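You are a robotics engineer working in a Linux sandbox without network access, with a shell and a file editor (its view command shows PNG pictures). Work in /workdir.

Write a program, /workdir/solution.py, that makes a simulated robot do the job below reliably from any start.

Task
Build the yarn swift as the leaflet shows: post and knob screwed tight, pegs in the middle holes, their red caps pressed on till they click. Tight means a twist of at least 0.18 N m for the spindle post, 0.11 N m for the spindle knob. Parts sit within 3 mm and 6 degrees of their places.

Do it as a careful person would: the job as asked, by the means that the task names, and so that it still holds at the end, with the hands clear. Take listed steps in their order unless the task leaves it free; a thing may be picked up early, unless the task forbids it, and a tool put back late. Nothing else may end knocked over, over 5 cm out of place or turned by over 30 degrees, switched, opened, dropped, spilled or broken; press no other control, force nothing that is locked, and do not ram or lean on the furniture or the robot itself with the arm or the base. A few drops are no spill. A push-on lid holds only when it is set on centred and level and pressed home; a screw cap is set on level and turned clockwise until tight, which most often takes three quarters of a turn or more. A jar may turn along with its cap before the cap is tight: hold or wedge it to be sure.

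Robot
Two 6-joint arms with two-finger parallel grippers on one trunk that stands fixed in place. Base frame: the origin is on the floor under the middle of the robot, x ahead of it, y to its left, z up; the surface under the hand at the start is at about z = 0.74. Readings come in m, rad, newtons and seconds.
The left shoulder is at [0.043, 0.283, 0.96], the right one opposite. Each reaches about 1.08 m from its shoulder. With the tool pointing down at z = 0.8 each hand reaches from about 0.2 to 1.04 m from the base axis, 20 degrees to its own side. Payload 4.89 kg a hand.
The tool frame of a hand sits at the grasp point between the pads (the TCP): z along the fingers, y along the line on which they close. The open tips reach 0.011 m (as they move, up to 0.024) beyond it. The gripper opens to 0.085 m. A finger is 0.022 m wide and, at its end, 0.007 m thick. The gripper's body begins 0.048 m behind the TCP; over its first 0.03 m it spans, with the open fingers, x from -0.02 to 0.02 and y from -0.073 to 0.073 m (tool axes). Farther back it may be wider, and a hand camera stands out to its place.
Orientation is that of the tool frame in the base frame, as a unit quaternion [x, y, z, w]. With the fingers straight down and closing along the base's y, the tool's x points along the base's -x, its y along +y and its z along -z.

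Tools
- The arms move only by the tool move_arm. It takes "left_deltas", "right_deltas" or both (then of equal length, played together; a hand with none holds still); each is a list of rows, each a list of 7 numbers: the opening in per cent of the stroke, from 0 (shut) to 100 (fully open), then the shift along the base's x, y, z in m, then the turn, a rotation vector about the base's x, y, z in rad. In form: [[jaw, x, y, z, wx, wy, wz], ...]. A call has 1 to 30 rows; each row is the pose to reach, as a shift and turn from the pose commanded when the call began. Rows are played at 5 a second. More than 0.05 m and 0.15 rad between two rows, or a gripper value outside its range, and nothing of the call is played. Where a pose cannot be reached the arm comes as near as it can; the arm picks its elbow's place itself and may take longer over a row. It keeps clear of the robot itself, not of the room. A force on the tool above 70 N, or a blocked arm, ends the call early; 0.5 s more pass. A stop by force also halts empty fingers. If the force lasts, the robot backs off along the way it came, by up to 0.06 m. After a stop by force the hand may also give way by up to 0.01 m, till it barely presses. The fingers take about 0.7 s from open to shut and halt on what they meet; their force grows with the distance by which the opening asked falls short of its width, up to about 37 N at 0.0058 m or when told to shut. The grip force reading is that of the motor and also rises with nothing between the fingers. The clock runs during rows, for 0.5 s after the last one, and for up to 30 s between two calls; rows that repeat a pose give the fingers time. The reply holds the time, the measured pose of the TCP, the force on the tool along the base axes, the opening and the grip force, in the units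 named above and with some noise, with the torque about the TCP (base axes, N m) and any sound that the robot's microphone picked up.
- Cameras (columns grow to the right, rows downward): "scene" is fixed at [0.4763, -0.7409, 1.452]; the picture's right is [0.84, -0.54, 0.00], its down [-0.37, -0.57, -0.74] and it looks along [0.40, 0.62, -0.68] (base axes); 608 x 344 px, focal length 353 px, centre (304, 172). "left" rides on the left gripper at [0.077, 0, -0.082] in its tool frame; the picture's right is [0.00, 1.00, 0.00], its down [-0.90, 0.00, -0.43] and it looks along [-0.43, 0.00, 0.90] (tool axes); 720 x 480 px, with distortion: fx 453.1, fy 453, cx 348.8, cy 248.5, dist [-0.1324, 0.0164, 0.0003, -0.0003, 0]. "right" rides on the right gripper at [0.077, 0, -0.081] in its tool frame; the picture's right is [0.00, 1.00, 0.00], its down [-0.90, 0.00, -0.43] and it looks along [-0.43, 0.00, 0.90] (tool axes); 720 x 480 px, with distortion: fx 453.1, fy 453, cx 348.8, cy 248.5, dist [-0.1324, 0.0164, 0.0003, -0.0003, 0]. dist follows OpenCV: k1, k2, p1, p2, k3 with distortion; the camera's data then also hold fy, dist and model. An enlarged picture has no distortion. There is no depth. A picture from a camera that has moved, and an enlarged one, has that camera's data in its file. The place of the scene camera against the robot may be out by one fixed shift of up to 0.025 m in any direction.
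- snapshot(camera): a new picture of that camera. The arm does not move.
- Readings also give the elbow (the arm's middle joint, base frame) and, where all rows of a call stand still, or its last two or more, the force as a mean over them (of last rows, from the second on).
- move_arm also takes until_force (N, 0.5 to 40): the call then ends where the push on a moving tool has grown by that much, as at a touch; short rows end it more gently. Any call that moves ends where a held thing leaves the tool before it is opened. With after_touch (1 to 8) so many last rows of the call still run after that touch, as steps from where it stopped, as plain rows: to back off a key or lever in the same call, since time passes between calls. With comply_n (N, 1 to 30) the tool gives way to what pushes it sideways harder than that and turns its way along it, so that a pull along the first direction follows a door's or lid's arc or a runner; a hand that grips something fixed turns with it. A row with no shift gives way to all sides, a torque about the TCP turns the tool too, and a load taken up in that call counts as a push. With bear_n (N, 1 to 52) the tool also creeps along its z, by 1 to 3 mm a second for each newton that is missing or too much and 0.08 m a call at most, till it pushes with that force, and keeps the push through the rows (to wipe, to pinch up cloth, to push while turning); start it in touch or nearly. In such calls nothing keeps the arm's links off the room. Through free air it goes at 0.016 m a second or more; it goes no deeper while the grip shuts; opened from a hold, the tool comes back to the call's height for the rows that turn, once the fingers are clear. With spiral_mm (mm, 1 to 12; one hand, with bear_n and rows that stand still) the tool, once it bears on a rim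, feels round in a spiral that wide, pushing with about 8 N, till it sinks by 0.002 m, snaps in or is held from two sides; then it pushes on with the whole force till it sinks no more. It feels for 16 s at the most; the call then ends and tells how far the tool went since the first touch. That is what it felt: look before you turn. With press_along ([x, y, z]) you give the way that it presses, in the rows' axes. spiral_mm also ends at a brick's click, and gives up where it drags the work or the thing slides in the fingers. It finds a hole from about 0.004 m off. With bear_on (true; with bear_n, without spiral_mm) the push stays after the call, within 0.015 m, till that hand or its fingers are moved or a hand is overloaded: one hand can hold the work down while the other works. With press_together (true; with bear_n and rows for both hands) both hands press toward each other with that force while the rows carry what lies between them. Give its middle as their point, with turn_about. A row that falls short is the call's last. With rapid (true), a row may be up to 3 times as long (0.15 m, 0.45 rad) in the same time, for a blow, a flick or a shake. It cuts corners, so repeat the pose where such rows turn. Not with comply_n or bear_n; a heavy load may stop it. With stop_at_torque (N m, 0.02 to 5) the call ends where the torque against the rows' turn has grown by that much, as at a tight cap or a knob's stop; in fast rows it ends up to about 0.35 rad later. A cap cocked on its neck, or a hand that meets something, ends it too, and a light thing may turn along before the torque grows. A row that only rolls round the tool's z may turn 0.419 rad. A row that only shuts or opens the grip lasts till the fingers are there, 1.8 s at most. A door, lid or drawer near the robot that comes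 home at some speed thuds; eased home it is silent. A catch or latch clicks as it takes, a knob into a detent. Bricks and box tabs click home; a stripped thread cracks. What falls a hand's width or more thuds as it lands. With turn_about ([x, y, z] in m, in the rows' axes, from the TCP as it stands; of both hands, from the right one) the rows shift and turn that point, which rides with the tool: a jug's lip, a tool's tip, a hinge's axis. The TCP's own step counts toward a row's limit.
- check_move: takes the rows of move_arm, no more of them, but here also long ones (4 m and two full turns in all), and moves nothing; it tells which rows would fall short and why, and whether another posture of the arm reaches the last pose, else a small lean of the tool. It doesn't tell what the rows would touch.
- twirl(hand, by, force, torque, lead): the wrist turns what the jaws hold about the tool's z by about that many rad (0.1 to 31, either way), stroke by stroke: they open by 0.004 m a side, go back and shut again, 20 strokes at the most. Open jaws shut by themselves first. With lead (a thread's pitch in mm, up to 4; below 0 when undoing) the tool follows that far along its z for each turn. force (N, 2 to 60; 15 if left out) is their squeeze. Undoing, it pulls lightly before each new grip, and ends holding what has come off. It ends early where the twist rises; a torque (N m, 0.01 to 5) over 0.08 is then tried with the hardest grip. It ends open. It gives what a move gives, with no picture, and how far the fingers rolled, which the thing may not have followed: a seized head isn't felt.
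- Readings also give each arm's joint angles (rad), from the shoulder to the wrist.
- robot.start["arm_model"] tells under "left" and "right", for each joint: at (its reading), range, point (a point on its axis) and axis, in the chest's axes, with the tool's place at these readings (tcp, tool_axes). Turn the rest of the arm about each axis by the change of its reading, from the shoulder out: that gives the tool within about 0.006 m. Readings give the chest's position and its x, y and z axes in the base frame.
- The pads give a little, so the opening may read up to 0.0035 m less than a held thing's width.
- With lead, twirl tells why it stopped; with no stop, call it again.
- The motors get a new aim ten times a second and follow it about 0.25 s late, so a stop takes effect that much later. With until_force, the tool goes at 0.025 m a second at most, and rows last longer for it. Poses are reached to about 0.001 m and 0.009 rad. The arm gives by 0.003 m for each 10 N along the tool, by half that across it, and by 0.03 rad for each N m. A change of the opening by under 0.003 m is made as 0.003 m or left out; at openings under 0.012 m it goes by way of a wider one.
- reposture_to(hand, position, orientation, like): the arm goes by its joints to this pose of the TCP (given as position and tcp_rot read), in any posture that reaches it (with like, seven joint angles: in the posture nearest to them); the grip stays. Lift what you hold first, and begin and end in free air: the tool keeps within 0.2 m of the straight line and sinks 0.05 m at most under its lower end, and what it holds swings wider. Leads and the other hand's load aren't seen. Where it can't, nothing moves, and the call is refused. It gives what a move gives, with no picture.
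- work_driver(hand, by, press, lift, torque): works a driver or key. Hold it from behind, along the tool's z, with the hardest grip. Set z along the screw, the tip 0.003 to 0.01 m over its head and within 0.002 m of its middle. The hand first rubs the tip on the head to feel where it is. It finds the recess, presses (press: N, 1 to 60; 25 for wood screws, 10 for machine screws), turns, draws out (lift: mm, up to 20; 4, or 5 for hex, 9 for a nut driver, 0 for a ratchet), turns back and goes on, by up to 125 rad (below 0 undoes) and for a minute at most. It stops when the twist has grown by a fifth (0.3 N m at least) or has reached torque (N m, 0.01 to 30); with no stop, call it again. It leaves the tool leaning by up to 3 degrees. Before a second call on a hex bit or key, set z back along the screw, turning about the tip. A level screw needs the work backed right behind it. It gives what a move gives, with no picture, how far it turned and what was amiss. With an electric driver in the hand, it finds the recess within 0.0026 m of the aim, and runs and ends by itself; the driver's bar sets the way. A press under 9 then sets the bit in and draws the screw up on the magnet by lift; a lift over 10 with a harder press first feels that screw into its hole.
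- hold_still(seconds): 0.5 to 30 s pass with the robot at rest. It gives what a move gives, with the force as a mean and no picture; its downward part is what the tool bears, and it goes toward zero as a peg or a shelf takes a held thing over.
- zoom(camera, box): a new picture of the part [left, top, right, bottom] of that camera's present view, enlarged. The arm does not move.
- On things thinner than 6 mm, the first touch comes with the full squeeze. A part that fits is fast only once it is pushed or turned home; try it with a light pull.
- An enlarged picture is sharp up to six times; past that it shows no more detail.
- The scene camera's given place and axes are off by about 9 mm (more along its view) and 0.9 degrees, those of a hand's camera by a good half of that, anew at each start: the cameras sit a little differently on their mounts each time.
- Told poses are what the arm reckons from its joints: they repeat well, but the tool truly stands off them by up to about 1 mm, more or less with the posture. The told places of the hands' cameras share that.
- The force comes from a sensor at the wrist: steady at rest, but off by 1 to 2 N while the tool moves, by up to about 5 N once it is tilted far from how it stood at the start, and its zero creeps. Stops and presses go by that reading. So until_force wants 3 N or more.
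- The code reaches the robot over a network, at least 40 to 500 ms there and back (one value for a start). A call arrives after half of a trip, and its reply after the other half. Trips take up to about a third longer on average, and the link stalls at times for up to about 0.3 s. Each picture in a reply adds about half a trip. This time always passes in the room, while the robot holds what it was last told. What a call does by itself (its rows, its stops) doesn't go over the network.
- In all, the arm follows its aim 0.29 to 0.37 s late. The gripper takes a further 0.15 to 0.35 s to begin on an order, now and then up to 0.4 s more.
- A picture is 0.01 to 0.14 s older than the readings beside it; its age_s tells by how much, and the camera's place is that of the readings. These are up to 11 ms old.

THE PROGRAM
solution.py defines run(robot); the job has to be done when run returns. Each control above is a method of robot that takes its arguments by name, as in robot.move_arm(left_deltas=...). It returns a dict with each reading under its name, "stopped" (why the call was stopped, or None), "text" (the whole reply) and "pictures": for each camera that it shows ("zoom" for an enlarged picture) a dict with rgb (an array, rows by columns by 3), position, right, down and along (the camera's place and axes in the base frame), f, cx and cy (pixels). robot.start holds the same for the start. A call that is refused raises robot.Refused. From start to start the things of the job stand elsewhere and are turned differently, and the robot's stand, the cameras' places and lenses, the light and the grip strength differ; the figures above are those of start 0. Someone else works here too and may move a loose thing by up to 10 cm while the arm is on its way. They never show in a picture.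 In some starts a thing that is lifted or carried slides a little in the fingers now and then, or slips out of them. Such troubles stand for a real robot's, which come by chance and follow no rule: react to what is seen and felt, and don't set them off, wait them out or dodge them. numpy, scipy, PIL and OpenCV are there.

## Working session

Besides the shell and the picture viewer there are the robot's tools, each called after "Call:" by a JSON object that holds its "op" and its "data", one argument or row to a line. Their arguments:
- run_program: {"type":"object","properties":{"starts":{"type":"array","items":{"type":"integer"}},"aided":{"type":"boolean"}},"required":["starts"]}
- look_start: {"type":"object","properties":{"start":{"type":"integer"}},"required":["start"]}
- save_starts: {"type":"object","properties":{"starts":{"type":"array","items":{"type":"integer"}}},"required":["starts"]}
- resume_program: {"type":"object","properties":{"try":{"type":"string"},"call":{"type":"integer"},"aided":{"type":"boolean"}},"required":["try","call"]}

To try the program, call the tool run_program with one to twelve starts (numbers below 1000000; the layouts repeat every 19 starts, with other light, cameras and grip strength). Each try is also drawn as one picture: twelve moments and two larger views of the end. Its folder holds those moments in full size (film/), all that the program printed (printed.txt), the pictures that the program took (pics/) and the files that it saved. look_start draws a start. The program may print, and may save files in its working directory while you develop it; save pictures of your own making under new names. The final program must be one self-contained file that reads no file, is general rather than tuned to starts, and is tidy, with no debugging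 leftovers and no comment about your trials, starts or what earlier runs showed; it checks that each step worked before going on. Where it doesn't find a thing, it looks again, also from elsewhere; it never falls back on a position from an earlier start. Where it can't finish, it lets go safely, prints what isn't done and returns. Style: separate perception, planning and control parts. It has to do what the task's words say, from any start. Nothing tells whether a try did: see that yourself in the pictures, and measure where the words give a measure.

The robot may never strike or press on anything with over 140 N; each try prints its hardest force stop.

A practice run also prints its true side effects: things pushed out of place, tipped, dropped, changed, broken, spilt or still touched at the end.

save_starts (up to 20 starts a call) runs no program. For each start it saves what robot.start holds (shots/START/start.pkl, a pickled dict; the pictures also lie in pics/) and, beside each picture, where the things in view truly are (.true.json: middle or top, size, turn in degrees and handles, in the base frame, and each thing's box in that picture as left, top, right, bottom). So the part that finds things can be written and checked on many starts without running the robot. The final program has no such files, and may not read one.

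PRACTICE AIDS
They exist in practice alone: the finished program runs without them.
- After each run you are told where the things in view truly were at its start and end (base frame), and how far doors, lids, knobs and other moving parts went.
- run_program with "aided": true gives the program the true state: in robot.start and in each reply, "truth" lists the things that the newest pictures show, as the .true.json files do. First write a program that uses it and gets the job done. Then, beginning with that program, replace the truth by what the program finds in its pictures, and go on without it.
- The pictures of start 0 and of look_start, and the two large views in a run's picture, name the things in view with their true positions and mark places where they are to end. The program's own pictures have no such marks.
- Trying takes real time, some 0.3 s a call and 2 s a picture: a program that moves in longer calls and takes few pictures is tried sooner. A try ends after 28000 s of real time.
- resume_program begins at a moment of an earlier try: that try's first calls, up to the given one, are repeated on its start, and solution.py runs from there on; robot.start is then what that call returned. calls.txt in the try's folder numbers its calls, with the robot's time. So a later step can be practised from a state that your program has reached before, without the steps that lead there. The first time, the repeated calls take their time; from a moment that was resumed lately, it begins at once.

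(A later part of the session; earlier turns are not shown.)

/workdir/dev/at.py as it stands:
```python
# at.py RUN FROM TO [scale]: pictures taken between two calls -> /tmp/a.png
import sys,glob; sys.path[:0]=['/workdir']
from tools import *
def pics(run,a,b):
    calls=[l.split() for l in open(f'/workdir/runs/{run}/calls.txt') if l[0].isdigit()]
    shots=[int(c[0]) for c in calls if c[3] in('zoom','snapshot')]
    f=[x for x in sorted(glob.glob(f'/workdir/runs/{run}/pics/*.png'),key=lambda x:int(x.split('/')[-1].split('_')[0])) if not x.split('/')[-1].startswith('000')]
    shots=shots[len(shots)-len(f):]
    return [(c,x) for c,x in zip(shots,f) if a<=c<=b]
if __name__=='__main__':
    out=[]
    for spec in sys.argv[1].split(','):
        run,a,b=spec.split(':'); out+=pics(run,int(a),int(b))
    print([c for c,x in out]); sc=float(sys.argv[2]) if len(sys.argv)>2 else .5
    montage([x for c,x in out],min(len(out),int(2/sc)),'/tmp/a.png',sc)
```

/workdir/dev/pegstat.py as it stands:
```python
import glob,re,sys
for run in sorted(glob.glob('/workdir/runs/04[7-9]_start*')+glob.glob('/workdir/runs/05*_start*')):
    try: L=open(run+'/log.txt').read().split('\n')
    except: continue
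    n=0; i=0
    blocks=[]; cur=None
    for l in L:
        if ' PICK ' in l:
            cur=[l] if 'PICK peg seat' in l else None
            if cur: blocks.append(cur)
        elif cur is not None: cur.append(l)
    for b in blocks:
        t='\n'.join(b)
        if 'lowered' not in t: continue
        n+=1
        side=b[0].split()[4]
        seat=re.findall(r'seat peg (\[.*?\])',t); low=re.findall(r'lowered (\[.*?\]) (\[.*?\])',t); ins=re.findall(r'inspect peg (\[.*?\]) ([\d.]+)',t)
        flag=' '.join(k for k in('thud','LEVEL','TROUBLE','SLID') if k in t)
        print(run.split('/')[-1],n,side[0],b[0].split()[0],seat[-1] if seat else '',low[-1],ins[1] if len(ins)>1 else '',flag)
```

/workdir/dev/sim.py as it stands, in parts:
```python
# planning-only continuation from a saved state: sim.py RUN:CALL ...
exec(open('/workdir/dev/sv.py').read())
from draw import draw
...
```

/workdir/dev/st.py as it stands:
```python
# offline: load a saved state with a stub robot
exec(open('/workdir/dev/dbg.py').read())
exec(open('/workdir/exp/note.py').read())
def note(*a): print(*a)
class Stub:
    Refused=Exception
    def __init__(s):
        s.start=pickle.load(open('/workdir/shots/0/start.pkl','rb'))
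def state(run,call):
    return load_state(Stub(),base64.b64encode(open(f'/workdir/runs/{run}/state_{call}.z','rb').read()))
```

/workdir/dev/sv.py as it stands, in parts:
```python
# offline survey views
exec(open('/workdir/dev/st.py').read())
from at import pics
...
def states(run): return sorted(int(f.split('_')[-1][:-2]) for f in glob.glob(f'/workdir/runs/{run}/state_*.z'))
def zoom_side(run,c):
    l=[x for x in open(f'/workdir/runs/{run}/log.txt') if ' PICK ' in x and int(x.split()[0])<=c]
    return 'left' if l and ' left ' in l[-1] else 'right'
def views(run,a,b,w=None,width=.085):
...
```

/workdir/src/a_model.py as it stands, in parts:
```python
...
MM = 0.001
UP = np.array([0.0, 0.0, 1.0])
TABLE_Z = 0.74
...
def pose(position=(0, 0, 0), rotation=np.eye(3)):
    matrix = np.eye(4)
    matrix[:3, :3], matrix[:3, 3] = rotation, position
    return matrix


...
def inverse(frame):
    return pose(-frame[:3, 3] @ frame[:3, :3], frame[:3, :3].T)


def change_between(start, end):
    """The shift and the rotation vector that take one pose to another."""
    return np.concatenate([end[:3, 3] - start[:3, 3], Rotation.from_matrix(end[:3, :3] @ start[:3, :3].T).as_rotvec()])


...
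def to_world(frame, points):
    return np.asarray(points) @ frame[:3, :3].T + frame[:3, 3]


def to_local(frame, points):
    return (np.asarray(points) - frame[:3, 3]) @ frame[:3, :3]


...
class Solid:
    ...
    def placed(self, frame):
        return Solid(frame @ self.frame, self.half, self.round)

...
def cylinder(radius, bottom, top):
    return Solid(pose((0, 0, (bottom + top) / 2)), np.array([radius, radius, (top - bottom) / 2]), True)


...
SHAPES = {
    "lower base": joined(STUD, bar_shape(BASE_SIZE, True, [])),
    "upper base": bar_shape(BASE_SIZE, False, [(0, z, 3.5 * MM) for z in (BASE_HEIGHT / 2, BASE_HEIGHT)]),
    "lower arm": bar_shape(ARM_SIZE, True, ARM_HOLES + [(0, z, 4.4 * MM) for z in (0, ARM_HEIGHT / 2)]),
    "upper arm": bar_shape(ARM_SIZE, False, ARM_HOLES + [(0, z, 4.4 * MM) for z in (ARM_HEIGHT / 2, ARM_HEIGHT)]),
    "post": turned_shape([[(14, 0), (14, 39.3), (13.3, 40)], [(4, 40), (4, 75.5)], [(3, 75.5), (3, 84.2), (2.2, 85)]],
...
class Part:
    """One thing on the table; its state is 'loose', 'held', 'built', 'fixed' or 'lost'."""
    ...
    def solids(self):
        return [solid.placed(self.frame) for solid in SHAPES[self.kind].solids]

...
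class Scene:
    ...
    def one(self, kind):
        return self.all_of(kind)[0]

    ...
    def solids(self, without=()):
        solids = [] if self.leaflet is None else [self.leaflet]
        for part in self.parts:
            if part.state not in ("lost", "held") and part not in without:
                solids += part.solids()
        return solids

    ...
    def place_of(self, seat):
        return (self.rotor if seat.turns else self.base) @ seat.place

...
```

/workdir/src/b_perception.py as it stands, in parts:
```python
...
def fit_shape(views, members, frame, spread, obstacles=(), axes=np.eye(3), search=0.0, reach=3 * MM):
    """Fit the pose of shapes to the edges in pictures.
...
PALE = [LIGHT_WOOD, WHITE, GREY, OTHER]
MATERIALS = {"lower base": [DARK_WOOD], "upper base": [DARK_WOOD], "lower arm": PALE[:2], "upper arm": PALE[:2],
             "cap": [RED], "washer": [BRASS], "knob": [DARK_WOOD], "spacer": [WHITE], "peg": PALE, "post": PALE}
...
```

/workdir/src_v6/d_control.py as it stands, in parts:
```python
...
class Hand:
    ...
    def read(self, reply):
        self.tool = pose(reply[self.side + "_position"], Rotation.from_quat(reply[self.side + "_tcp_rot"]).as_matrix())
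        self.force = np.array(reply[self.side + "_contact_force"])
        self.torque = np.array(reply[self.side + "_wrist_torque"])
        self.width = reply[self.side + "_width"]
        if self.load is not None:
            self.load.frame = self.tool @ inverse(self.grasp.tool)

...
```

```bash
cd /workdir && cat > dev/tilt.py <<'E'
import sys; sys.path[:0]=['/workdir','/workdir/dev']
exec(open('/workdir/dev/sv.py').read())
def note(*a): pass
import re
for run in sorted(x.split('/')[-1] for x in glob.glob('/workdir/runs/04[89]_start*')):
    try: L=[l for l in open(f'/workdir/runs/{run}/log.txt') if l[0].isdigit()]
    except: continue
    sts=states(run); n=0
    for i,l in enumerate(L):
        if 'PICK peg seat' not in l: continue
        c0=int(l.split()[0]); later=[s for s in sts if s>c0]
        if not later: continue
        c1=later[0]; t=''.join(x for x in L if c0<int(x.split()[0])<=c1)
        low=re.findall(r'(\d+)  lowered \[(.*?)\]',t)
        if not low: continue
        n+=1; cl=int(low[-1][0]); w0=state(run,c0); w=state(run,c1); c=w.scene
        new=[s for s,s0 in zip(c.seats,w0.scene.seats) if s.part is not None and s0.part is None]
        if not new: continue
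        place=c.place_of(new[0]); arms=[c.one('lower arm'),c.one('upper arm')]
        arm=min(arms,key=lambda a:abs(to_local(a.frame,place[:3,3])[1]))
        rad=place[:3,3]-c.base[:3,3]; rad[2]=0; rad/=np.linalg.norm(rad); axes=np.column_stack([rad,np.cross(UP,rad),UP])
        hub=pose(c.base[:3,3]*(1,1,0)+UP*(TABLE_Z+.075),axes)
        vs=views(run,cl-3,c1,w); res=[]
        peg=Part('peg',place).solids()+[cylinder(.03,.035,.1).placed(place)]
        for v in (vs[0],vs[1],vs[-2]):
            f=fit_shape([v],[(SHAPES[arm.kind],inverse(hub)@arm.frame)],hub,(.7*MM,.7*MM,.3*MM,.03,.03,.03),peg if v is not vs[0] else [],axes,reach=2.5*MM)
            p=to_world(f.frame@inverse(hub),place[:3,3])-place[:3,3]; ch=change_between(hub,f.frame)
            res.append('z%5.1f roll%4.0f r%5.1f t%5.1f (%.2f)'%(p[2]*1000,ch[3:]@rad*1000,p@rad*1000,p@axes[:,1]*1000,f.support))
        flag=' '.join(k for k in('thud','LEVEL','TROUBLE') if k in t)
        print(run[:3]+run[9:],n,arm.kind[0],low[-1][1].split()[-1],' | '.join(res),flag,flush=True)
E
timeout 560 python3 dev/tilt.py
```

```text
0480 1 l 0.51 z  1.1 roll   1 r  0.2 t -0.0 (1.00) | z  1.3 roll   4 r  0.0 t -0.2 (1.00) | z  1.3 roll   4 r -0.2 t -0.2 (1.00) 
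0480 2 u 3.81 z  3.4 roll  25 r -0.7 t -0.4 (1.00) | z  0.1 roll  -2 r -0.0 t  0.4 (1.00) | z -0.0 roll  -3 r -0.0 t -2.4 (1.00) 
0480 3 u 1.5 z  1.5 roll  -2 r  0.0 t -0.0 (1.00) | z  1.4 roll  -1 r -0.1 t  0.0 (0.97) | z  1.4 roll   1 r  0.1 t -0.3 (1.00) 
0480 4 l 0.74 z  1.6 roll  -2 r -0.1 t  0.3 (0.98) | z  1.3 roll  -2 r -0.0 t  0.2 (1.00) | z  1.6 roll  -0 r  0.4 t  0.0 (1.00) 
04811 1 l 0.26 z  0.7 roll   0 r  0.0 t -0.1 (1.00) | z  0.5 roll   2 r  0.0 t -0.1 (1.00) | z  0.7 roll  -0 r -0.2 t -0.1 (1.00) 
04811 2 u 0.49 z -0.0 roll   1 r  0.1 t  0.2 (1.00) | z -0.2 roll   0 r  0.5 t  0.2 (1.00) | z  0.0 roll  -2 r  0.2 t  0.2 (1.00) 
04811 3 u 0.78 z  0.9 roll  -2 r -0.0 t -0.1 (1.00) | z  1.4 roll  -4 r -0.1 t -0.4 (1.00) | z  1.6 roll  -3 r -0.2 t -0.6 (1.00) 
04811 4 l 0.93 z  0.7 roll   0 r -0.1 t  0.1 (1.00) | z  0.6 roll  -0 r -0.1 t  0.2 (1.00) | z  0.2 roll   0 r -0.0 t  0.4 (1.00) 
04814 1 l 0.25 z  0.5 roll   1 r -0.2 t -0.1 (1.00) | z  0.8 roll   6 r -0.5 t -0.4 (1.00) | z  0.8 roll   3 r -0.4 t -0.4 (1.00) 
04814 2 u 0.71 z  2.7 roll  30 r -0.5 t -0.4 (1.00) | z  0.0 roll   2 r -0.0 t  0.0 (1.00) | z -0.4 roll -12 r  0.0 t  0.0 (1.00) 
04814 3 u 0.6 z  0.4 roll   9 r -0.1 t -0.2 (1.00) | z  0.6 roll  10 r -0.2 t -0.4 (1.00) | z  0.3 roll  -2 r  0.0 t -0.4 (1.00) 
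04814 4 l 0.77 z  0.6 roll  -0 r -0.0 t  0.1 (1.00) | z  0.5 roll  -1 r -0.0 t -0.1 (1.00) | z  0.3 roll   1 r -0.2 t  0.2 (1.00) 
04816 1 l 0.34 z  0.9 roll   3 r -0.2 t -0.1 (1.00) | z  0.7 roll   6 r -0.3 t -0.2 (1.00) | z  1.0 roll   6 r -0.2 t  0.2 (1.00) 
04816 2 u 0.34 z  1.2 roll   9 r -0.2 t  0.1 (1.00) | z  6.4 roll 103 r -1.0 t -2.3 (1.00) | z -0.2 roll  -4 r  0.0 t  0.4 (1.00) 
04816 3 u 0.63 z  1.3 roll  -0 r  0.1 t -0.1 (1.00) | z  1.2 roll  -2 r  0.1 t  0.3 (1.00) | z  1.2 roll   1 r -0.1 t  0.2 (1.00) 
04816 4 l 0.79 z  1.2 roll  -4 r  0.0 t  0.2 (1.00) | z  1.4 roll  -5 r  0.0 t  0.1 (1.00) | z  1.5 roll  -4 r  0.4 t  0.2 (1.00) 
0482 1 l 0.02 z  0.8 roll   4 r -0.1 t -0.1 (1.00) | z  0.5 roll   5 r -0.3 t -0.2 (1.00) | z  0.7 roll   3 r -0.3 t -0.1 (1.00) 
0482 2 u 0.57 z -0.7 roll   2 r -0.1 t  0.3 (1.00) | z -0.6 roll   2 r  0.2 t -0.0 (1.00) | z -0.7 roll   1 r  0.6 t -0.0 (1.00) 
0482 3 u 0.42 z  0.6 roll  -3 r  0.1 t -0.1 (1.00) | z  1.2 roll  -6 r  0.0 t  0.0 (1.00) | z  1.4 roll  -6 r -0.1 t  0.3 (1.00) TROUBLE
0484 1 l 1.06 z  0.8 roll   1 r -0.0 t  0.0 (1.00) | z  1.0 roll   4 r -0.4 t -0.4 (1.00) | z  1.2 roll   3 r -0.4 t -0.2 (1.00) 
0484 2 u 0.88 z  3.4 roll  22 r -0.7 t -0.2 (1.00) | z  1.0 roll  -1 r -0.1 t  0.3 (1.00) | z  1.5 roll  -2 r -0.2 t  0.3 (1.00) 
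0484 3 l 0.43 z  0.8 roll  -2 r -0.0 t  0.1 (1.00) | z  0.8 roll  -3 r  0.2 t  0.3 (1.00) | z  0.8 roll  -1 r  0.3 t  0.1 (1.00) 
0484 4 u 0.44 z -0.1 roll  -2 r  0.2 t -0.3 (1.00) | z -0.4 roll  -2 r  0.0 t -0.3 (1.00) | z -0.1 roll   0 r -0.2 t -0.3 (1.00) 
0487 1 u 0.44 z  0.5 roll  -1 r  0.2 t  0.1 (1.00) | z  0.4 roll  -1 r  0.3 t -0.1 (1.00) | z  0.4 roll  -2 r  0.5 t -0.1 (1.00) 
0487 2 l 0.23 z  0.7 roll   1 r  1.3 t -0.0 (1.00) | z  0.5 roll   4 r  1.1 t -0.1 (1.00) | z  0.5 roll   1 r  1.2 t  0.1 (1.00) 
0487 3 u 0.09 z  1.5 roll  -2 r  0.4 t -0.0 (1.00) | z  1.7 roll  -3 r  0.2 t  0.2 (1.00) | z  1.7 roll  -4 r  0.1 t  0.2 (1.00) 
0487 4 l 1.02 z  1.1 roll  -1 r -0.2 t  0.2 (1.00) | z -2.2 roll -24 r -0.0 t -1.3 (0.40) | z  0.0 roll   0 r  0.0 t -0.0 (0.00) TROUBLE
0487 5 u 0.53 z -0.1 roll   0 r -0.2 t -0.2 (0.90) | z -0.9 roll  -0 r -0.3 t -0.5 (0.78) | z -0.9 roll  -1 r  0.1 t -0.4 (1.00) TROUBLE
0491 1 l 0.75 z  1.3 roll   3 r -0.0 t -0.1 (1.00) | z  1.4 roll   6 r -0.3 t -0.6 (1.00) | z  1.6 roll   5 r -0.2 t -0.3 (1.00) 
0491 2 u 0.89 z  1.2 roll  -1 r -0.1 t  0.0 (1.00) | z  1.1 roll  -0 r  0.1 t -0.2 (1.00) | z  1.1 roll  -2 r  0.2 t -0.0 (1.00) 
0491 3 u 0.72 z  0.6 roll  -2 r  0.4 t -0.3 (1.00) | z  0.7 roll  -4 r  0.5 t -0.2 (1.00) | z  1.2 roll  -3 r  0.1 t -0.2 (1.00) 
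0491 4 l 1.16 z  1.7 roll  -2 r  0.2 t  0.3 (0.98) | z  1.4 roll  -4 r  0.3 t  0.8 (1.00) | z  1.7 roll  -1 r  0.4 t  0.5 (1.00) 
04915 1 l -0.01 z  1.0 roll   2 r -0.0 t -0.3 (1.00) | z  0.7 roll   4 r -0.5 t -0.5 (1.00) | z  0.9 roll  -0 r -0.3 t -0.4 (1.00) 
04915 2 u 0.66 z  1.4 roll  -1 r -0.1 t -0.0 (1.00) | z  1.5 roll  -1 r  0.2 t -0.1 (1.00) | z  1.2 roll  -3 r  0.1 t  0.0 (1.00) 
04915 3 u 0.53 z -0.5 roll  -0 r  0.3 t -0.3 (1.00) | z  0.1 roll  -3 r -0.2 t -0.0 (1.00) | z  0.1 roll  -2 r  0.2 t -0.1 (1.00) 
04915 4 l 0.41 z  3.6 roll -34 r -0.8 t  0.8 (1.00) | z  7.3 roll-100 r -1.2 t  2.6 (1.00) | z  1.2 roll  -2 r -0.2 t  0.1 (1.00) 
0492 1 l 0.71 z  0.5 roll   3 r -0.1 t -0.1 (1.00) | z  0.5 roll   4 r -0.3 t -0.2 (1.00) | z  0.8 roll   3 r -0.4 t -0.1 (1.00) 
0492 2 u 0.84 z  1.5 roll   0 r -0.2 t -0.0 (1.00) | z  1.4 roll  -0 r -0.2 t  0.0 (1.00) | z  1.3 roll  -1 r -0.1 t  0.2 (1.00) 
0492 3 u 0.68 z -0.5 roll  -2 r  0.3 t -0.3 (1.00) | z  0.1 roll  -3 r  0.2 t  0.0 (1.00) | z  0.2 roll  -4 r  0.1 t -0.1 (1.00) 
0492 4 l 0.6 z  0.1 roll  -7 r -0.0 t  0.2 (1.00) | z  0.2 roll  -6 r  0.2 t  0.1 (0.99) | z  0.0 roll  -7 r  0.1 t  0.2 (1.00) 
0493 1 u 0.75 z  0.2 roll  -2 r -0.0 t  0.1 (1.00) | z  0.2 roll  -3 r  0.3 t -0.0 (1.00) | z  0.1 roll  -5 r  0.2 t  0.2 (1.00) 
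0493 2 l 1.1 z  0.9 roll   2 r -0.2 t -0.1 (1.00) | z  0.2 roll   2 r -0.1 t  0.0 (1.00) | z  0.5 roll   1 r -0.4 t -0.1 (1.00) 
0493 3 l 0.7 z  3.3 roll -36 r -0.5 t  0.8 (1.00) | z  0.6 roll  -3 r -0.1 t -0.1 (1.00) | z  0.8 roll  -1 r -0.1 t -0.3 (1.00) 
0493 4 u 1.26 z -0.0 roll  -2 r  0.0 t -0.2 (1.00) | z  0.5 roll   1 r -0.2 t -0.6 (1.00) | z  0.2 roll  -3 r -0.6 t -1.2 (1.00) thud TROUBLE
0494 1 u 0.85 z  1.5 roll  -2 r -0.2 t  0.0 (1.00) | z  1.5 roll  -4 r -0.2 t -0.3 (1.00) | z  1.6 roll  -4 r -0.2 t -0.2 (1.00) 
0494 2 l 0.76 z  1.3 roll   1 r  0.5 t -0.0 (1.00) | z  1.2 roll   3 r  0.4 t  0.1 (1.00) | z  1.4 roll   2 r  0.5 t -0.2 (1.00) 
0494 3 l 0.47 z  3.7 roll -28 r -0.5 t  0.7 (1.00) | z  1.6 roll  -1 r -0.2 t  0.7 (1.00) | z  0.0 roll   0 r -0.0 t -0.0 (0.00) thud TROUBLE
0494 4 u 0.75 z  0.9 roll  -2 r  0.0 t  0.1 (1.00) | z  0.9 roll  -3 r  0.3 t -0.2 (1.00) | z  1.2 roll  -3 r  0.4 t -0.0 (1.00) 
0495 1 l 0.34 z  1.1 roll  -0 r -0.1 t -0.1 (1.00) | z  1.1 roll   3 r -0.7 t -0.0 (1.00) | z  1.7 roll   3 r -0.5 t -0.4 (1.00) 
0495 2 u 0.56 z  2.1 roll  16 r -0.3 t -0.1 (1.00) | z  0.3 roll  -2 r -0.0 t  0.2 (1.00) | z  0.4 roll  -3 r -0.0 t  0.2 (1.00) 
0495 3 l 0.42 z  1.5 roll   0 r  0.0 t  0.3 (1.00) | z  1.8 roll  -2 r -0.2 t -0.0 (1.00) | z  1.7 roll   0 r  0.2 t  0.2 (1.00) 
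0495 4 u 1.08 z  1.4 roll  -1 r  0.5 t -0.1 (1.00) | z  1.6 roll  -2 r  0.5 t -0.2 (1.00) | z  1.4 roll  -3 r  0.5 t -0.3 (1.00) 
0496 1 l 0.71 z  0.6 roll   5 r -0.2 t -0.0 (1.00) | z  0.6 roll  10 r  0.1 t -0.4 (1.00) | z  0.9 roll   9 r -0.2 t -0.6 (1.00) 
0496 2 u 0.62 z  2.7 roll  12 r -0.6 t -0.1 (1.00) | z  1.1 roll  -2 r -0.2 t  0.1 (1.00) | z  1.0 roll  -3 r -0.1 t  0.3 (1.00) 
0496 3 l 0.75 z  1.2 roll  -3 r  0.0 t  0.2 (1.00) | z  1.1 roll  -5 r -0.2 t  0.3 (1.00) | z  1.3 roll  -4 r  0.2 t  0.4 (1.00) 
0496 4 u 0.78 z -0.3 roll  -2 r  0.2 t -0.3 (1.00) | z -1.7 roll -63 r  0.0 t -0.3 (0.90) | z  1.2 roll   5 r -0.1 t -0.8 (0.00) thud LEVEL TROUBLE
0497 1 l 0.95 z  0.6 roll   1 r -0.1 t -0.0 (1.00) | z  0.5 roll   4 r  0.0 t -0.3 (1.00) | z  1.3 roll   4 r -0.1 t -0.4 (1.00) 
0497 2 u 0.92 z  1.5 roll  -1 r -0.3 t  0.1 (1.00) | z  1.4 roll   1 r -0.2 t -0.0 (1.00) | z  1.1 roll  -2 r -0.2 t  0.3 (1.00) 
0497 3 u 0.47 z -0.3 roll  -2 r  0.2 t -0.3 (1.00) | z -0.1 roll   1 r -0.1 t -0.3 (1.00) | z -0.1 roll   1 r -0.0 t -0.3 (1.00) 
0499 1 u 1.01 z -0.2 roll  -1 r  0.0 t  0.2 (1.00) | z -0.4 roll  -3 r  0.2 t  0.7 (1.00) | z -0.2 roll  -3 r  0.3 t  0.5 (1.00) 
0499 2 l 4.73 z  0.2 roll  -1 r -0.3 t -0.1 (1.00) | z  0.1 roll -10 r -0.0 t  1.6 (0.23) | z  0.0 roll   0 r  0.0 t -0.0 (0.00) TROUBLE
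0499 3 u 0.82 z -0.9 roll  -0 r  0.2 t -0.4 (1.00) | z -1.5 roll  -3 r -0.0 t -0.6 (1.00) | z -1.7 roll  -4 r  0.1 t -0.6 (1.00) LEVEL
0499 4 l 0.74 z  0.2 roll   0 r  0.1 t  0.1 (1.00) | z -0.1 roll  -2 r -0.0 t -0.2 (1.00) | z -0.2 roll  -1 r  0.0 t  0.0 (1.00) 
```

```bash
cd /workdir
grep -n "lowered" runs/048_start7/log.txt | tail -2; python3 dev/at.py 049_start6:606:616,049_start9:646:655,048_start7:570:580 0.4
```

```text
362:617  lowered [ 0.31 -0.62  0.1 ] [-0.3 -0.2  0.9] [ 0.   -0.02  0.04]
373:640  lowered [0.05 0.67 0.53] [-3.6  0.3  1.9] [0.07 0.   0.17]
[606, 607, 611, 612, 616, 646, 647, 651, 652, 655, 570, 571, 572, 576, 577, 580]
```

View /tmp/a.png

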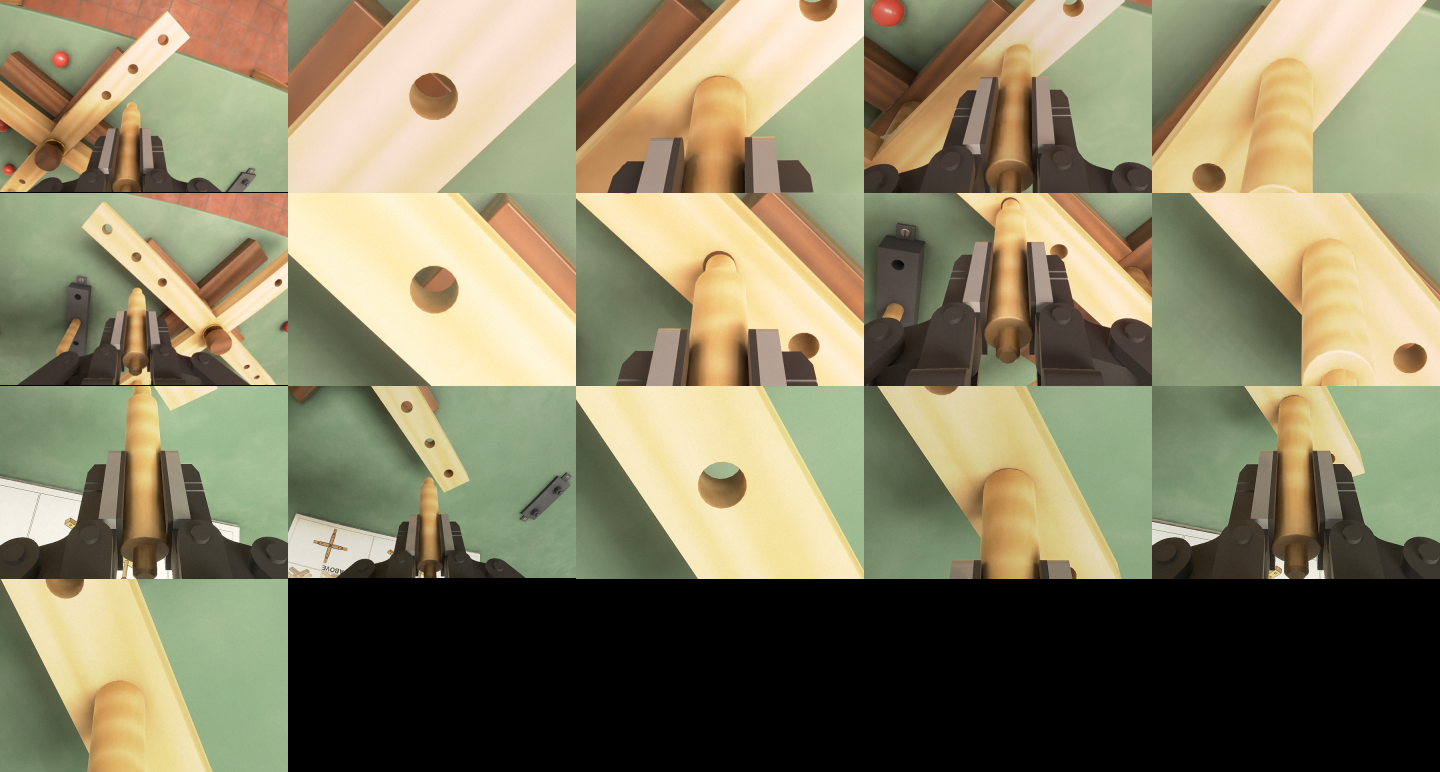

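```bash
cd /workdir && cat exp/watch.py; ls exp; sed -n 1,250p src/c_planning.py
```

```text
def side_camera(w,L):
    t=viewpoint(L.arm,w.scene.base[:3,3]+UP*0.09,0.36,tilt=1.05); w.travel(L,t,parking=False)
def watch(w,L,n,tag=''):
    c=w.scene; seats=c.built(True)[:2]; out=[]
    views=[L.snapshot() for i in range(n)]
    for v in views:
        P=pose((0,0,0.08)); mem=[(SHAPES[s.kind],inverse(P)@s.place) for s in seats]
        f=fit_cross([v],seats,c.rotor,(MM,MM,0,0,0,.1),[])
        c.rotor=f.frame
        f=fit_shape([v],mem,c.rotor@P,(.3*MM,.3*MM,.3*MM,.05,.05,.02),reach=6*MM)
        ch=change_between(c.rotor@P,f.frame); t=ch[3:]@c.rotor[:3,:3]
        out.append(f'[{t[0]*140:.1f} {t[1]*140:.1f} y{np.degrees(yaw_of(f.frame)):.1f}]')
    c.move_swift(c.base,c.rotor); note('WATCH',tag,' '.join(out))
drops.py
e1.py
e10.py
e11.py
e12.py
e2.py
e3.py
e4.py
e5.py
e6.py
e7.py
e8.py
e9.py
force.py
go.py
k1.py
k2.py
lib0.py
m1.py
note.py
p48.py
p49.py
pc.py
v1.py
v2.py
v3.py
v4.py
v5.py
watch.py


# ======================================================================================
# Planning
# ======================================================================================

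TOOL_DOWN = np.diag([-1.0, 1.0, -1.0])


def tool_rotation(yaw, tilt=0.0):
    """Fingers down with the camera on the side opposite to yaw, then tilted to point toward yaw."""
    return turn(UP, yaw) @ turn((0, 1, 0), -tilt) @ TOOL_DOWN


class Arm:
    """Kinematics of one arm in its elbow-up posture.

    A posture is: heading, shoulder, elbow, the wrist's pitch and side lean, and the tool's roll.
    """
    UPPER, FOREARM, OFFSET, WRIST, TOOL = 0.425, 0.392, 0.1333, 0.0997, 0.242
    LOW = np.array([-2.0, -0.9, 0.30, -0.9, -1.15, -2.98])
    HIGH = np.array([2.0, 1.6, 2.65, 1.4, 1.15, 2.98])

    def __init__(self, side):
        self.side = side
        self.sign = 1 if side == "left" else -1
        self.shoulder = np.array([0.06, 0.42 * self.sign, 0.96])

    def bearing(self, point):
        """The heading of the arm's plane when its wrist is over a point."""
        x, y = point[:2] - self.shoulder[:2]
        return np.arctan2(y, x) + self.sign * np.arcsin(self.OFFSET / max(np.hypot(x, y), self.OFFSET))

    def posture(self, tool, slack=0.0):
        """The posture that puts the tool at a pose, or None; slack widens the joints' limits."""
        wrist = tool[:3, 3] - self.TOOL * tool[:3, 2]
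        bearing = self.bearing(wrist)
        outward, across = heading(bearing), heading(bearing + np.pi / 2)
        pitch = np.arctan2(tool[:3, 2] @ outward, -tool[2, 2])
        link = outward * np.cos(pitch) + UP * np.sin(pitch)
        reach = wrist - self.WRIST * link - self.shoulder
        far, high = reach @ outward, reach[2]
        cosine = (far ** 2 + high ** 2 - self.UPPER ** 2 - self.FOREARM ** 2) / (2 * self.UPPER * self.FOREARM)
        if abs(cosine) > 1 + 0.1 * slack:
            return None
        cosine = np.clip(cosine, -1, 1)
        elbow = np.arccos(cosine)
        shoulder = np.arctan2(far, high) - np.arctan2(self.FOREARM * np.sin(elbow), self.UPPER + self.FOREARM * cosine)
        lean = np.arcsin(np.clip(tool[:3, 2] @ across, -1, 1))
        roll = np.arctan2(link @ tool[:3, 1], -link @ tool[:3, 0])
        posture = np.array([bearing, shoulder, elbow, pitch, lean, roll])
        return posture if ((posture > self.LOW - slack) & (posture < self.HIGH + slack)).all() else None

    def skeleton(self, posture):
        """The tool's pose, and the links as (one end, other end, radius)."""
        bearing, shoulder, elbow, pitch, lean, roll = posture
        outward, inward = heading(bearing), -self.sign * heading(bearing + np.pi / 2)
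        knee = self.shoulder + self.UPPER * (outward * np.sin(shoulder) + UP * np.cos(shoulder))
        joint = knee + self.FOREARM * (outward * np.sin(shoulder + elbow) + UP * np.cos(shoulder + elbow))
        link = outward * np.cos(pitch) + UP * np.sin(pitch)
        wrist = joint + self.OFFSET * inward + self.WRIST * link
        rotation = tool_rotation(bearing, pitch) @ turn((1, 0, 0), -lean) @ turn(UP, roll)
        links = [(self.shoulder + 0.137 * inward, knee + 0.137 * inward, 0.075), (knee, joint, 0.060),
                 (joint - 0.02 * inward, joint + self.OFFSET * inward, 0.055),
                 (wrist - (self.WRIST + 0.02) * link, wrist, 0.052),
                 (wrist - 0.025 * rotation[:, 2], wrist + 0.07 * rotation[:, 2], 0.048)]
        return pose(wrist + self.TOOL * rotation[:, 2], rotation), links

    def tool(self, posture):
        return self.skeleton(posture)[0]

    def spheres(self, posture, carried):
        """Spheres for the links and for what the tool carries, in the base frame."""
        tool, links = self.skeleton(posture)
        rows = [moved_spheres(carried, tool)]
        for start, end, radius in links:
            centres = np.linspace(start, end, int(np.linalg.norm(end - start) / 0.04) + 2)
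            rows.append(np.column_stack([centres, np.full(len(centres), radius)]))
        return np.vstack(rows)

    def sweep(self, start, end, step, angle):
        """Postures on the way from one to another, in steps that the tool keeps within."""
        a, middle, b = (self.tool(p) for p in (start, (start + end) / 2, end))
        length = np.linalg.norm(middle[:3, 3] - a[:3, 3]) + np.linalg.norm(b[:3, 3] - middle[:3, 3])
        change = end - start
        swing = max(np.linalg.norm([*change[3:5], change[5] - change[0]]), abs(change[5]), abs(change[0]))
        count = int(max(length / step, swing / angle)) + 1
        return np.linspace(start, end, count + 1)[1:]


@functools.lru_cache(maxsize=None)
def hand_spheres(opening):
    return np.vstack([solid.spheres() for solid in finger_solids(opening) + HAND_BODY])


@functools.lru_cache(maxsize=None)
def part_spheres(kind):
    return np.vstack([solid.spheres() for solid in SHAPES[kind].solids])


def moved_spheres(spheres, frame):
    return np.column_stack([to_world(frame, spheres[:, :3]), spheres[:, 3]])


def placed_spheres(kind, frame):
    return moved_spheres(part_spheres(kind), frame)


def solids_near(solids, low, high, margin):
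    """Those solids that may come within a margin of the box between two corners."""
    for solid in solids:
        extent = abs(solid.frame[:3, :3]) @ solid.half + margin
        if ((solid.frame[:3, 3] + extent > low) & (solid.frame[:3, 3] - extent < high)).all():
            yield solid


def clearance(spheres, solids, enough=0.03):
    """The least gap between spheres and solids, counted up to 'enough'."""
    low, high = (spheres[:, :3] - spheres[:, 3:]).min(0), (spheres[:, :3] + spheres[:, 3:]).max(0)
    return min([enough] + [(solid.distance(spheres[:, :3]) - spheres[:, 3]).min()
                           for solid in solids_near(solids, low, high, enough)])


def runs_into(spheres, offset, solids, margin):
    """Tell whether spheres that slide by an offset come nearer to solids than a margin, and than they were."""
    gaps = [clearance(spheres + np.append(offset * share, 0), solids) for share in np.linspace(0, 1, 12)]
    return min(gaps) < min(gaps[0] - 1.5 * MM, margin)


def share_in_sight(tool, points, solids, margin=0.0):
    """The share of some points that solids do not hide from the camera on a tool."""
    eye, seen = to_world(tool, CAMERA_PLACE), np.ones(len(points), bool)
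    for solid in solids_near(solids, np.minimum(points.min(0), eye), np.maximum(points.max(0), eye), margin):
        seen &= ~solid.hides(eye, points, margin)
    return seen.mean()


class Room:
    """What an arm has to keep clear of."""

    def __init__(self, solids, table_edge, failed=()):
        self.solids, self.table_edge, self.failed = list(solids), table_edge, failed

    def penalty(self, tool):
        """What it costs to try a pose that is much like one that has led to trouble."""
        return sum(flat_distance(tool, other) < 0.02 and np.linalg.norm(change_between(tool, other)[3:]) < 0.3
                   for other in self.failed)

    def gap(self, arm, posture, carried):
        """The least gap to things; the table counts with a bonus, as its height is known well."""
        spheres = arm.spheres(posture, carried)
        over = spheres[spheres[:, 0] + spheres[:, 3] > self.table_edge]
        above = (over[:, 2] - over[:, 3]).min(initial=np.inf) - TABLE_Z
        return clearance(spheres, self.solids) if above > 0.5 * MM else -1.0

    def gap_along(self, arm, tools, carried):
        """The least gap over some tool poses; below zero where one is out of reach."""
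        postures = [arm.posture(tool) for tool in tools]
        if any(posture is None for posture in postures) or np.ptp(postures, axis=0).max() > 1.5:
            return -1.0
        least = np.inf
        for posture in postures:
            least = min(least, self.gap(arm, posture, carried))
            if least < 0:
                break
        return least

    def open_above(self, arm, tool, carried):
        """Tell whether the tool can rise from a pose till it is above everything."""
        stops = raised(arm, arm.posture(tool), TABLE_Z + 0.23)
        return stops is not None and all(self.gap(arm, posture, carried) > 6 * MM
                                         for a, b in zip(stops, stops[1:]) for posture in arm.sweep(a, b, 0.035, 0.2))

    def route(self, arm, start, end, carried):
        """Postures to pass through from start to end, as low as things allow, or None.

        The gap asked for is less near an end that itself lies close to something.
        """
        solids = self.solids + [box((self.table_edge, -1.0, 0.6), (1.6, 1.0, TABLE_Z))]
        ends = [(arm.tool(posture)[:3, 3], clearance(arm.spheres(posture, carried), solids))
                for posture in (start, end)]

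        def free(posture, margin):
            point = arm.tool(posture)[:3, 3]
            need = min(gap - MM + 0.2 * max(np.linalg.norm(point - place) - 0.08, 0) for place, gap in ends)
            return clearance(arm.spheres(posture, carried), solids) > min(need, margin)

        hub = np.append(arm.posture(pose((0.62, 0.25 * arm.sign, 1.08), TOOL_DOWN))[:5], (start[5] + end[5]) / 2)
        heights = (0, 0.84, 0.89, 0.94, 1.0, 1.06, 1.13)
        for margin, via, height in itertools.product((12 * MM, 3 * MM), ([], [hub]), heights):
            rise, fall = raised(arm, start, height), raised(arm, end, height)
            if rise is None or fall is None:
                continue
            stops = rise + via + fall[::-1]
            if all(free(posture, margin) for a, b in zip(stops, stops[1:]) for posture in arm.sweep(a, b, 0.015, 0.07)):
                return stops
        return None


def raised(arm, posture, height):
    """Postures that lift the tool to a height, drawing it in where the reach asks for that."""
    stops, tool = [posture], arm.tool(posture)
    while tool[2, 3] < height - MM:
        tool = shifted(tool, UP * min(0.06, height - tool[2, 3]))
        for _ in range(12):
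            if arm.posture(tool, 0.03) is not None:
                break
            tool = shifted(tool, -0.01 * heading(posture[0]))
        else:
            return None
        stops.append(arm.posture(tool, 0.03))
    return stops


def link_solids(arm, posture):
    solids = []
    for start, end, radius in arm.skeleton(posture)[1]:
        rotation = Rotation.align_vectors([end - start], [UP])[0].as_matrix()
        solids.append(cylinder(radius, -radius, np.linalg.norm(end - start) + radius).placed(pose(start, rotation)))
    return solids


def arm_as_solids(arm, posture, opening):
    tool = arm.tool(posture)
    return [solid.placed(tool) for solid in finger_solids(opening) + HAND_BODY] + link_solids(arm, posture)


# --------------------------------------------------------------------------------------
# Grasps
# --------------------------------------------------------------------------------------

@dataclass(eq=False)
class Grasp:
    tool: np.ndarray        # the tool's pose in the frame of the held part
    width: float
    opening: float          # of the jaws while they come down
    cost: float
    tip: np.ndarray = field(default_factory=pose)       # how the part tips as leaning fingers shut on it
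    drop: float = 0.0       # from how high over its goal the part may be let go

    def at(self, frame):
        """The tool's pose to take a part that rests at a frame."""
        return frame @ self.tip @ self.tool


# Width between the pads, height of the grip's middle, and lowest height of the finger tips.
GRIPS = {"lower base": (BASE_WIDTH, 0.012, 0.003), "upper base": (BASE_WIDTH, 0.012, 0.003),
         "lower arm": (ARM_WIDTH, 0.010, 0.002), "upper arm": (ARM_WIDTH, 0.010, 0.002),
         "post": (0.028, 0.033, 0.024), "washer": (0.028, 0.0015, -0.005), "spacer": (0.036, 0.006, 0.0015),
         "knob": (0.030, 0.016, 0.008), "peg": (0.015, 0.048, 0.036), "cap": (0.024, 0.010, 0.001)}
```

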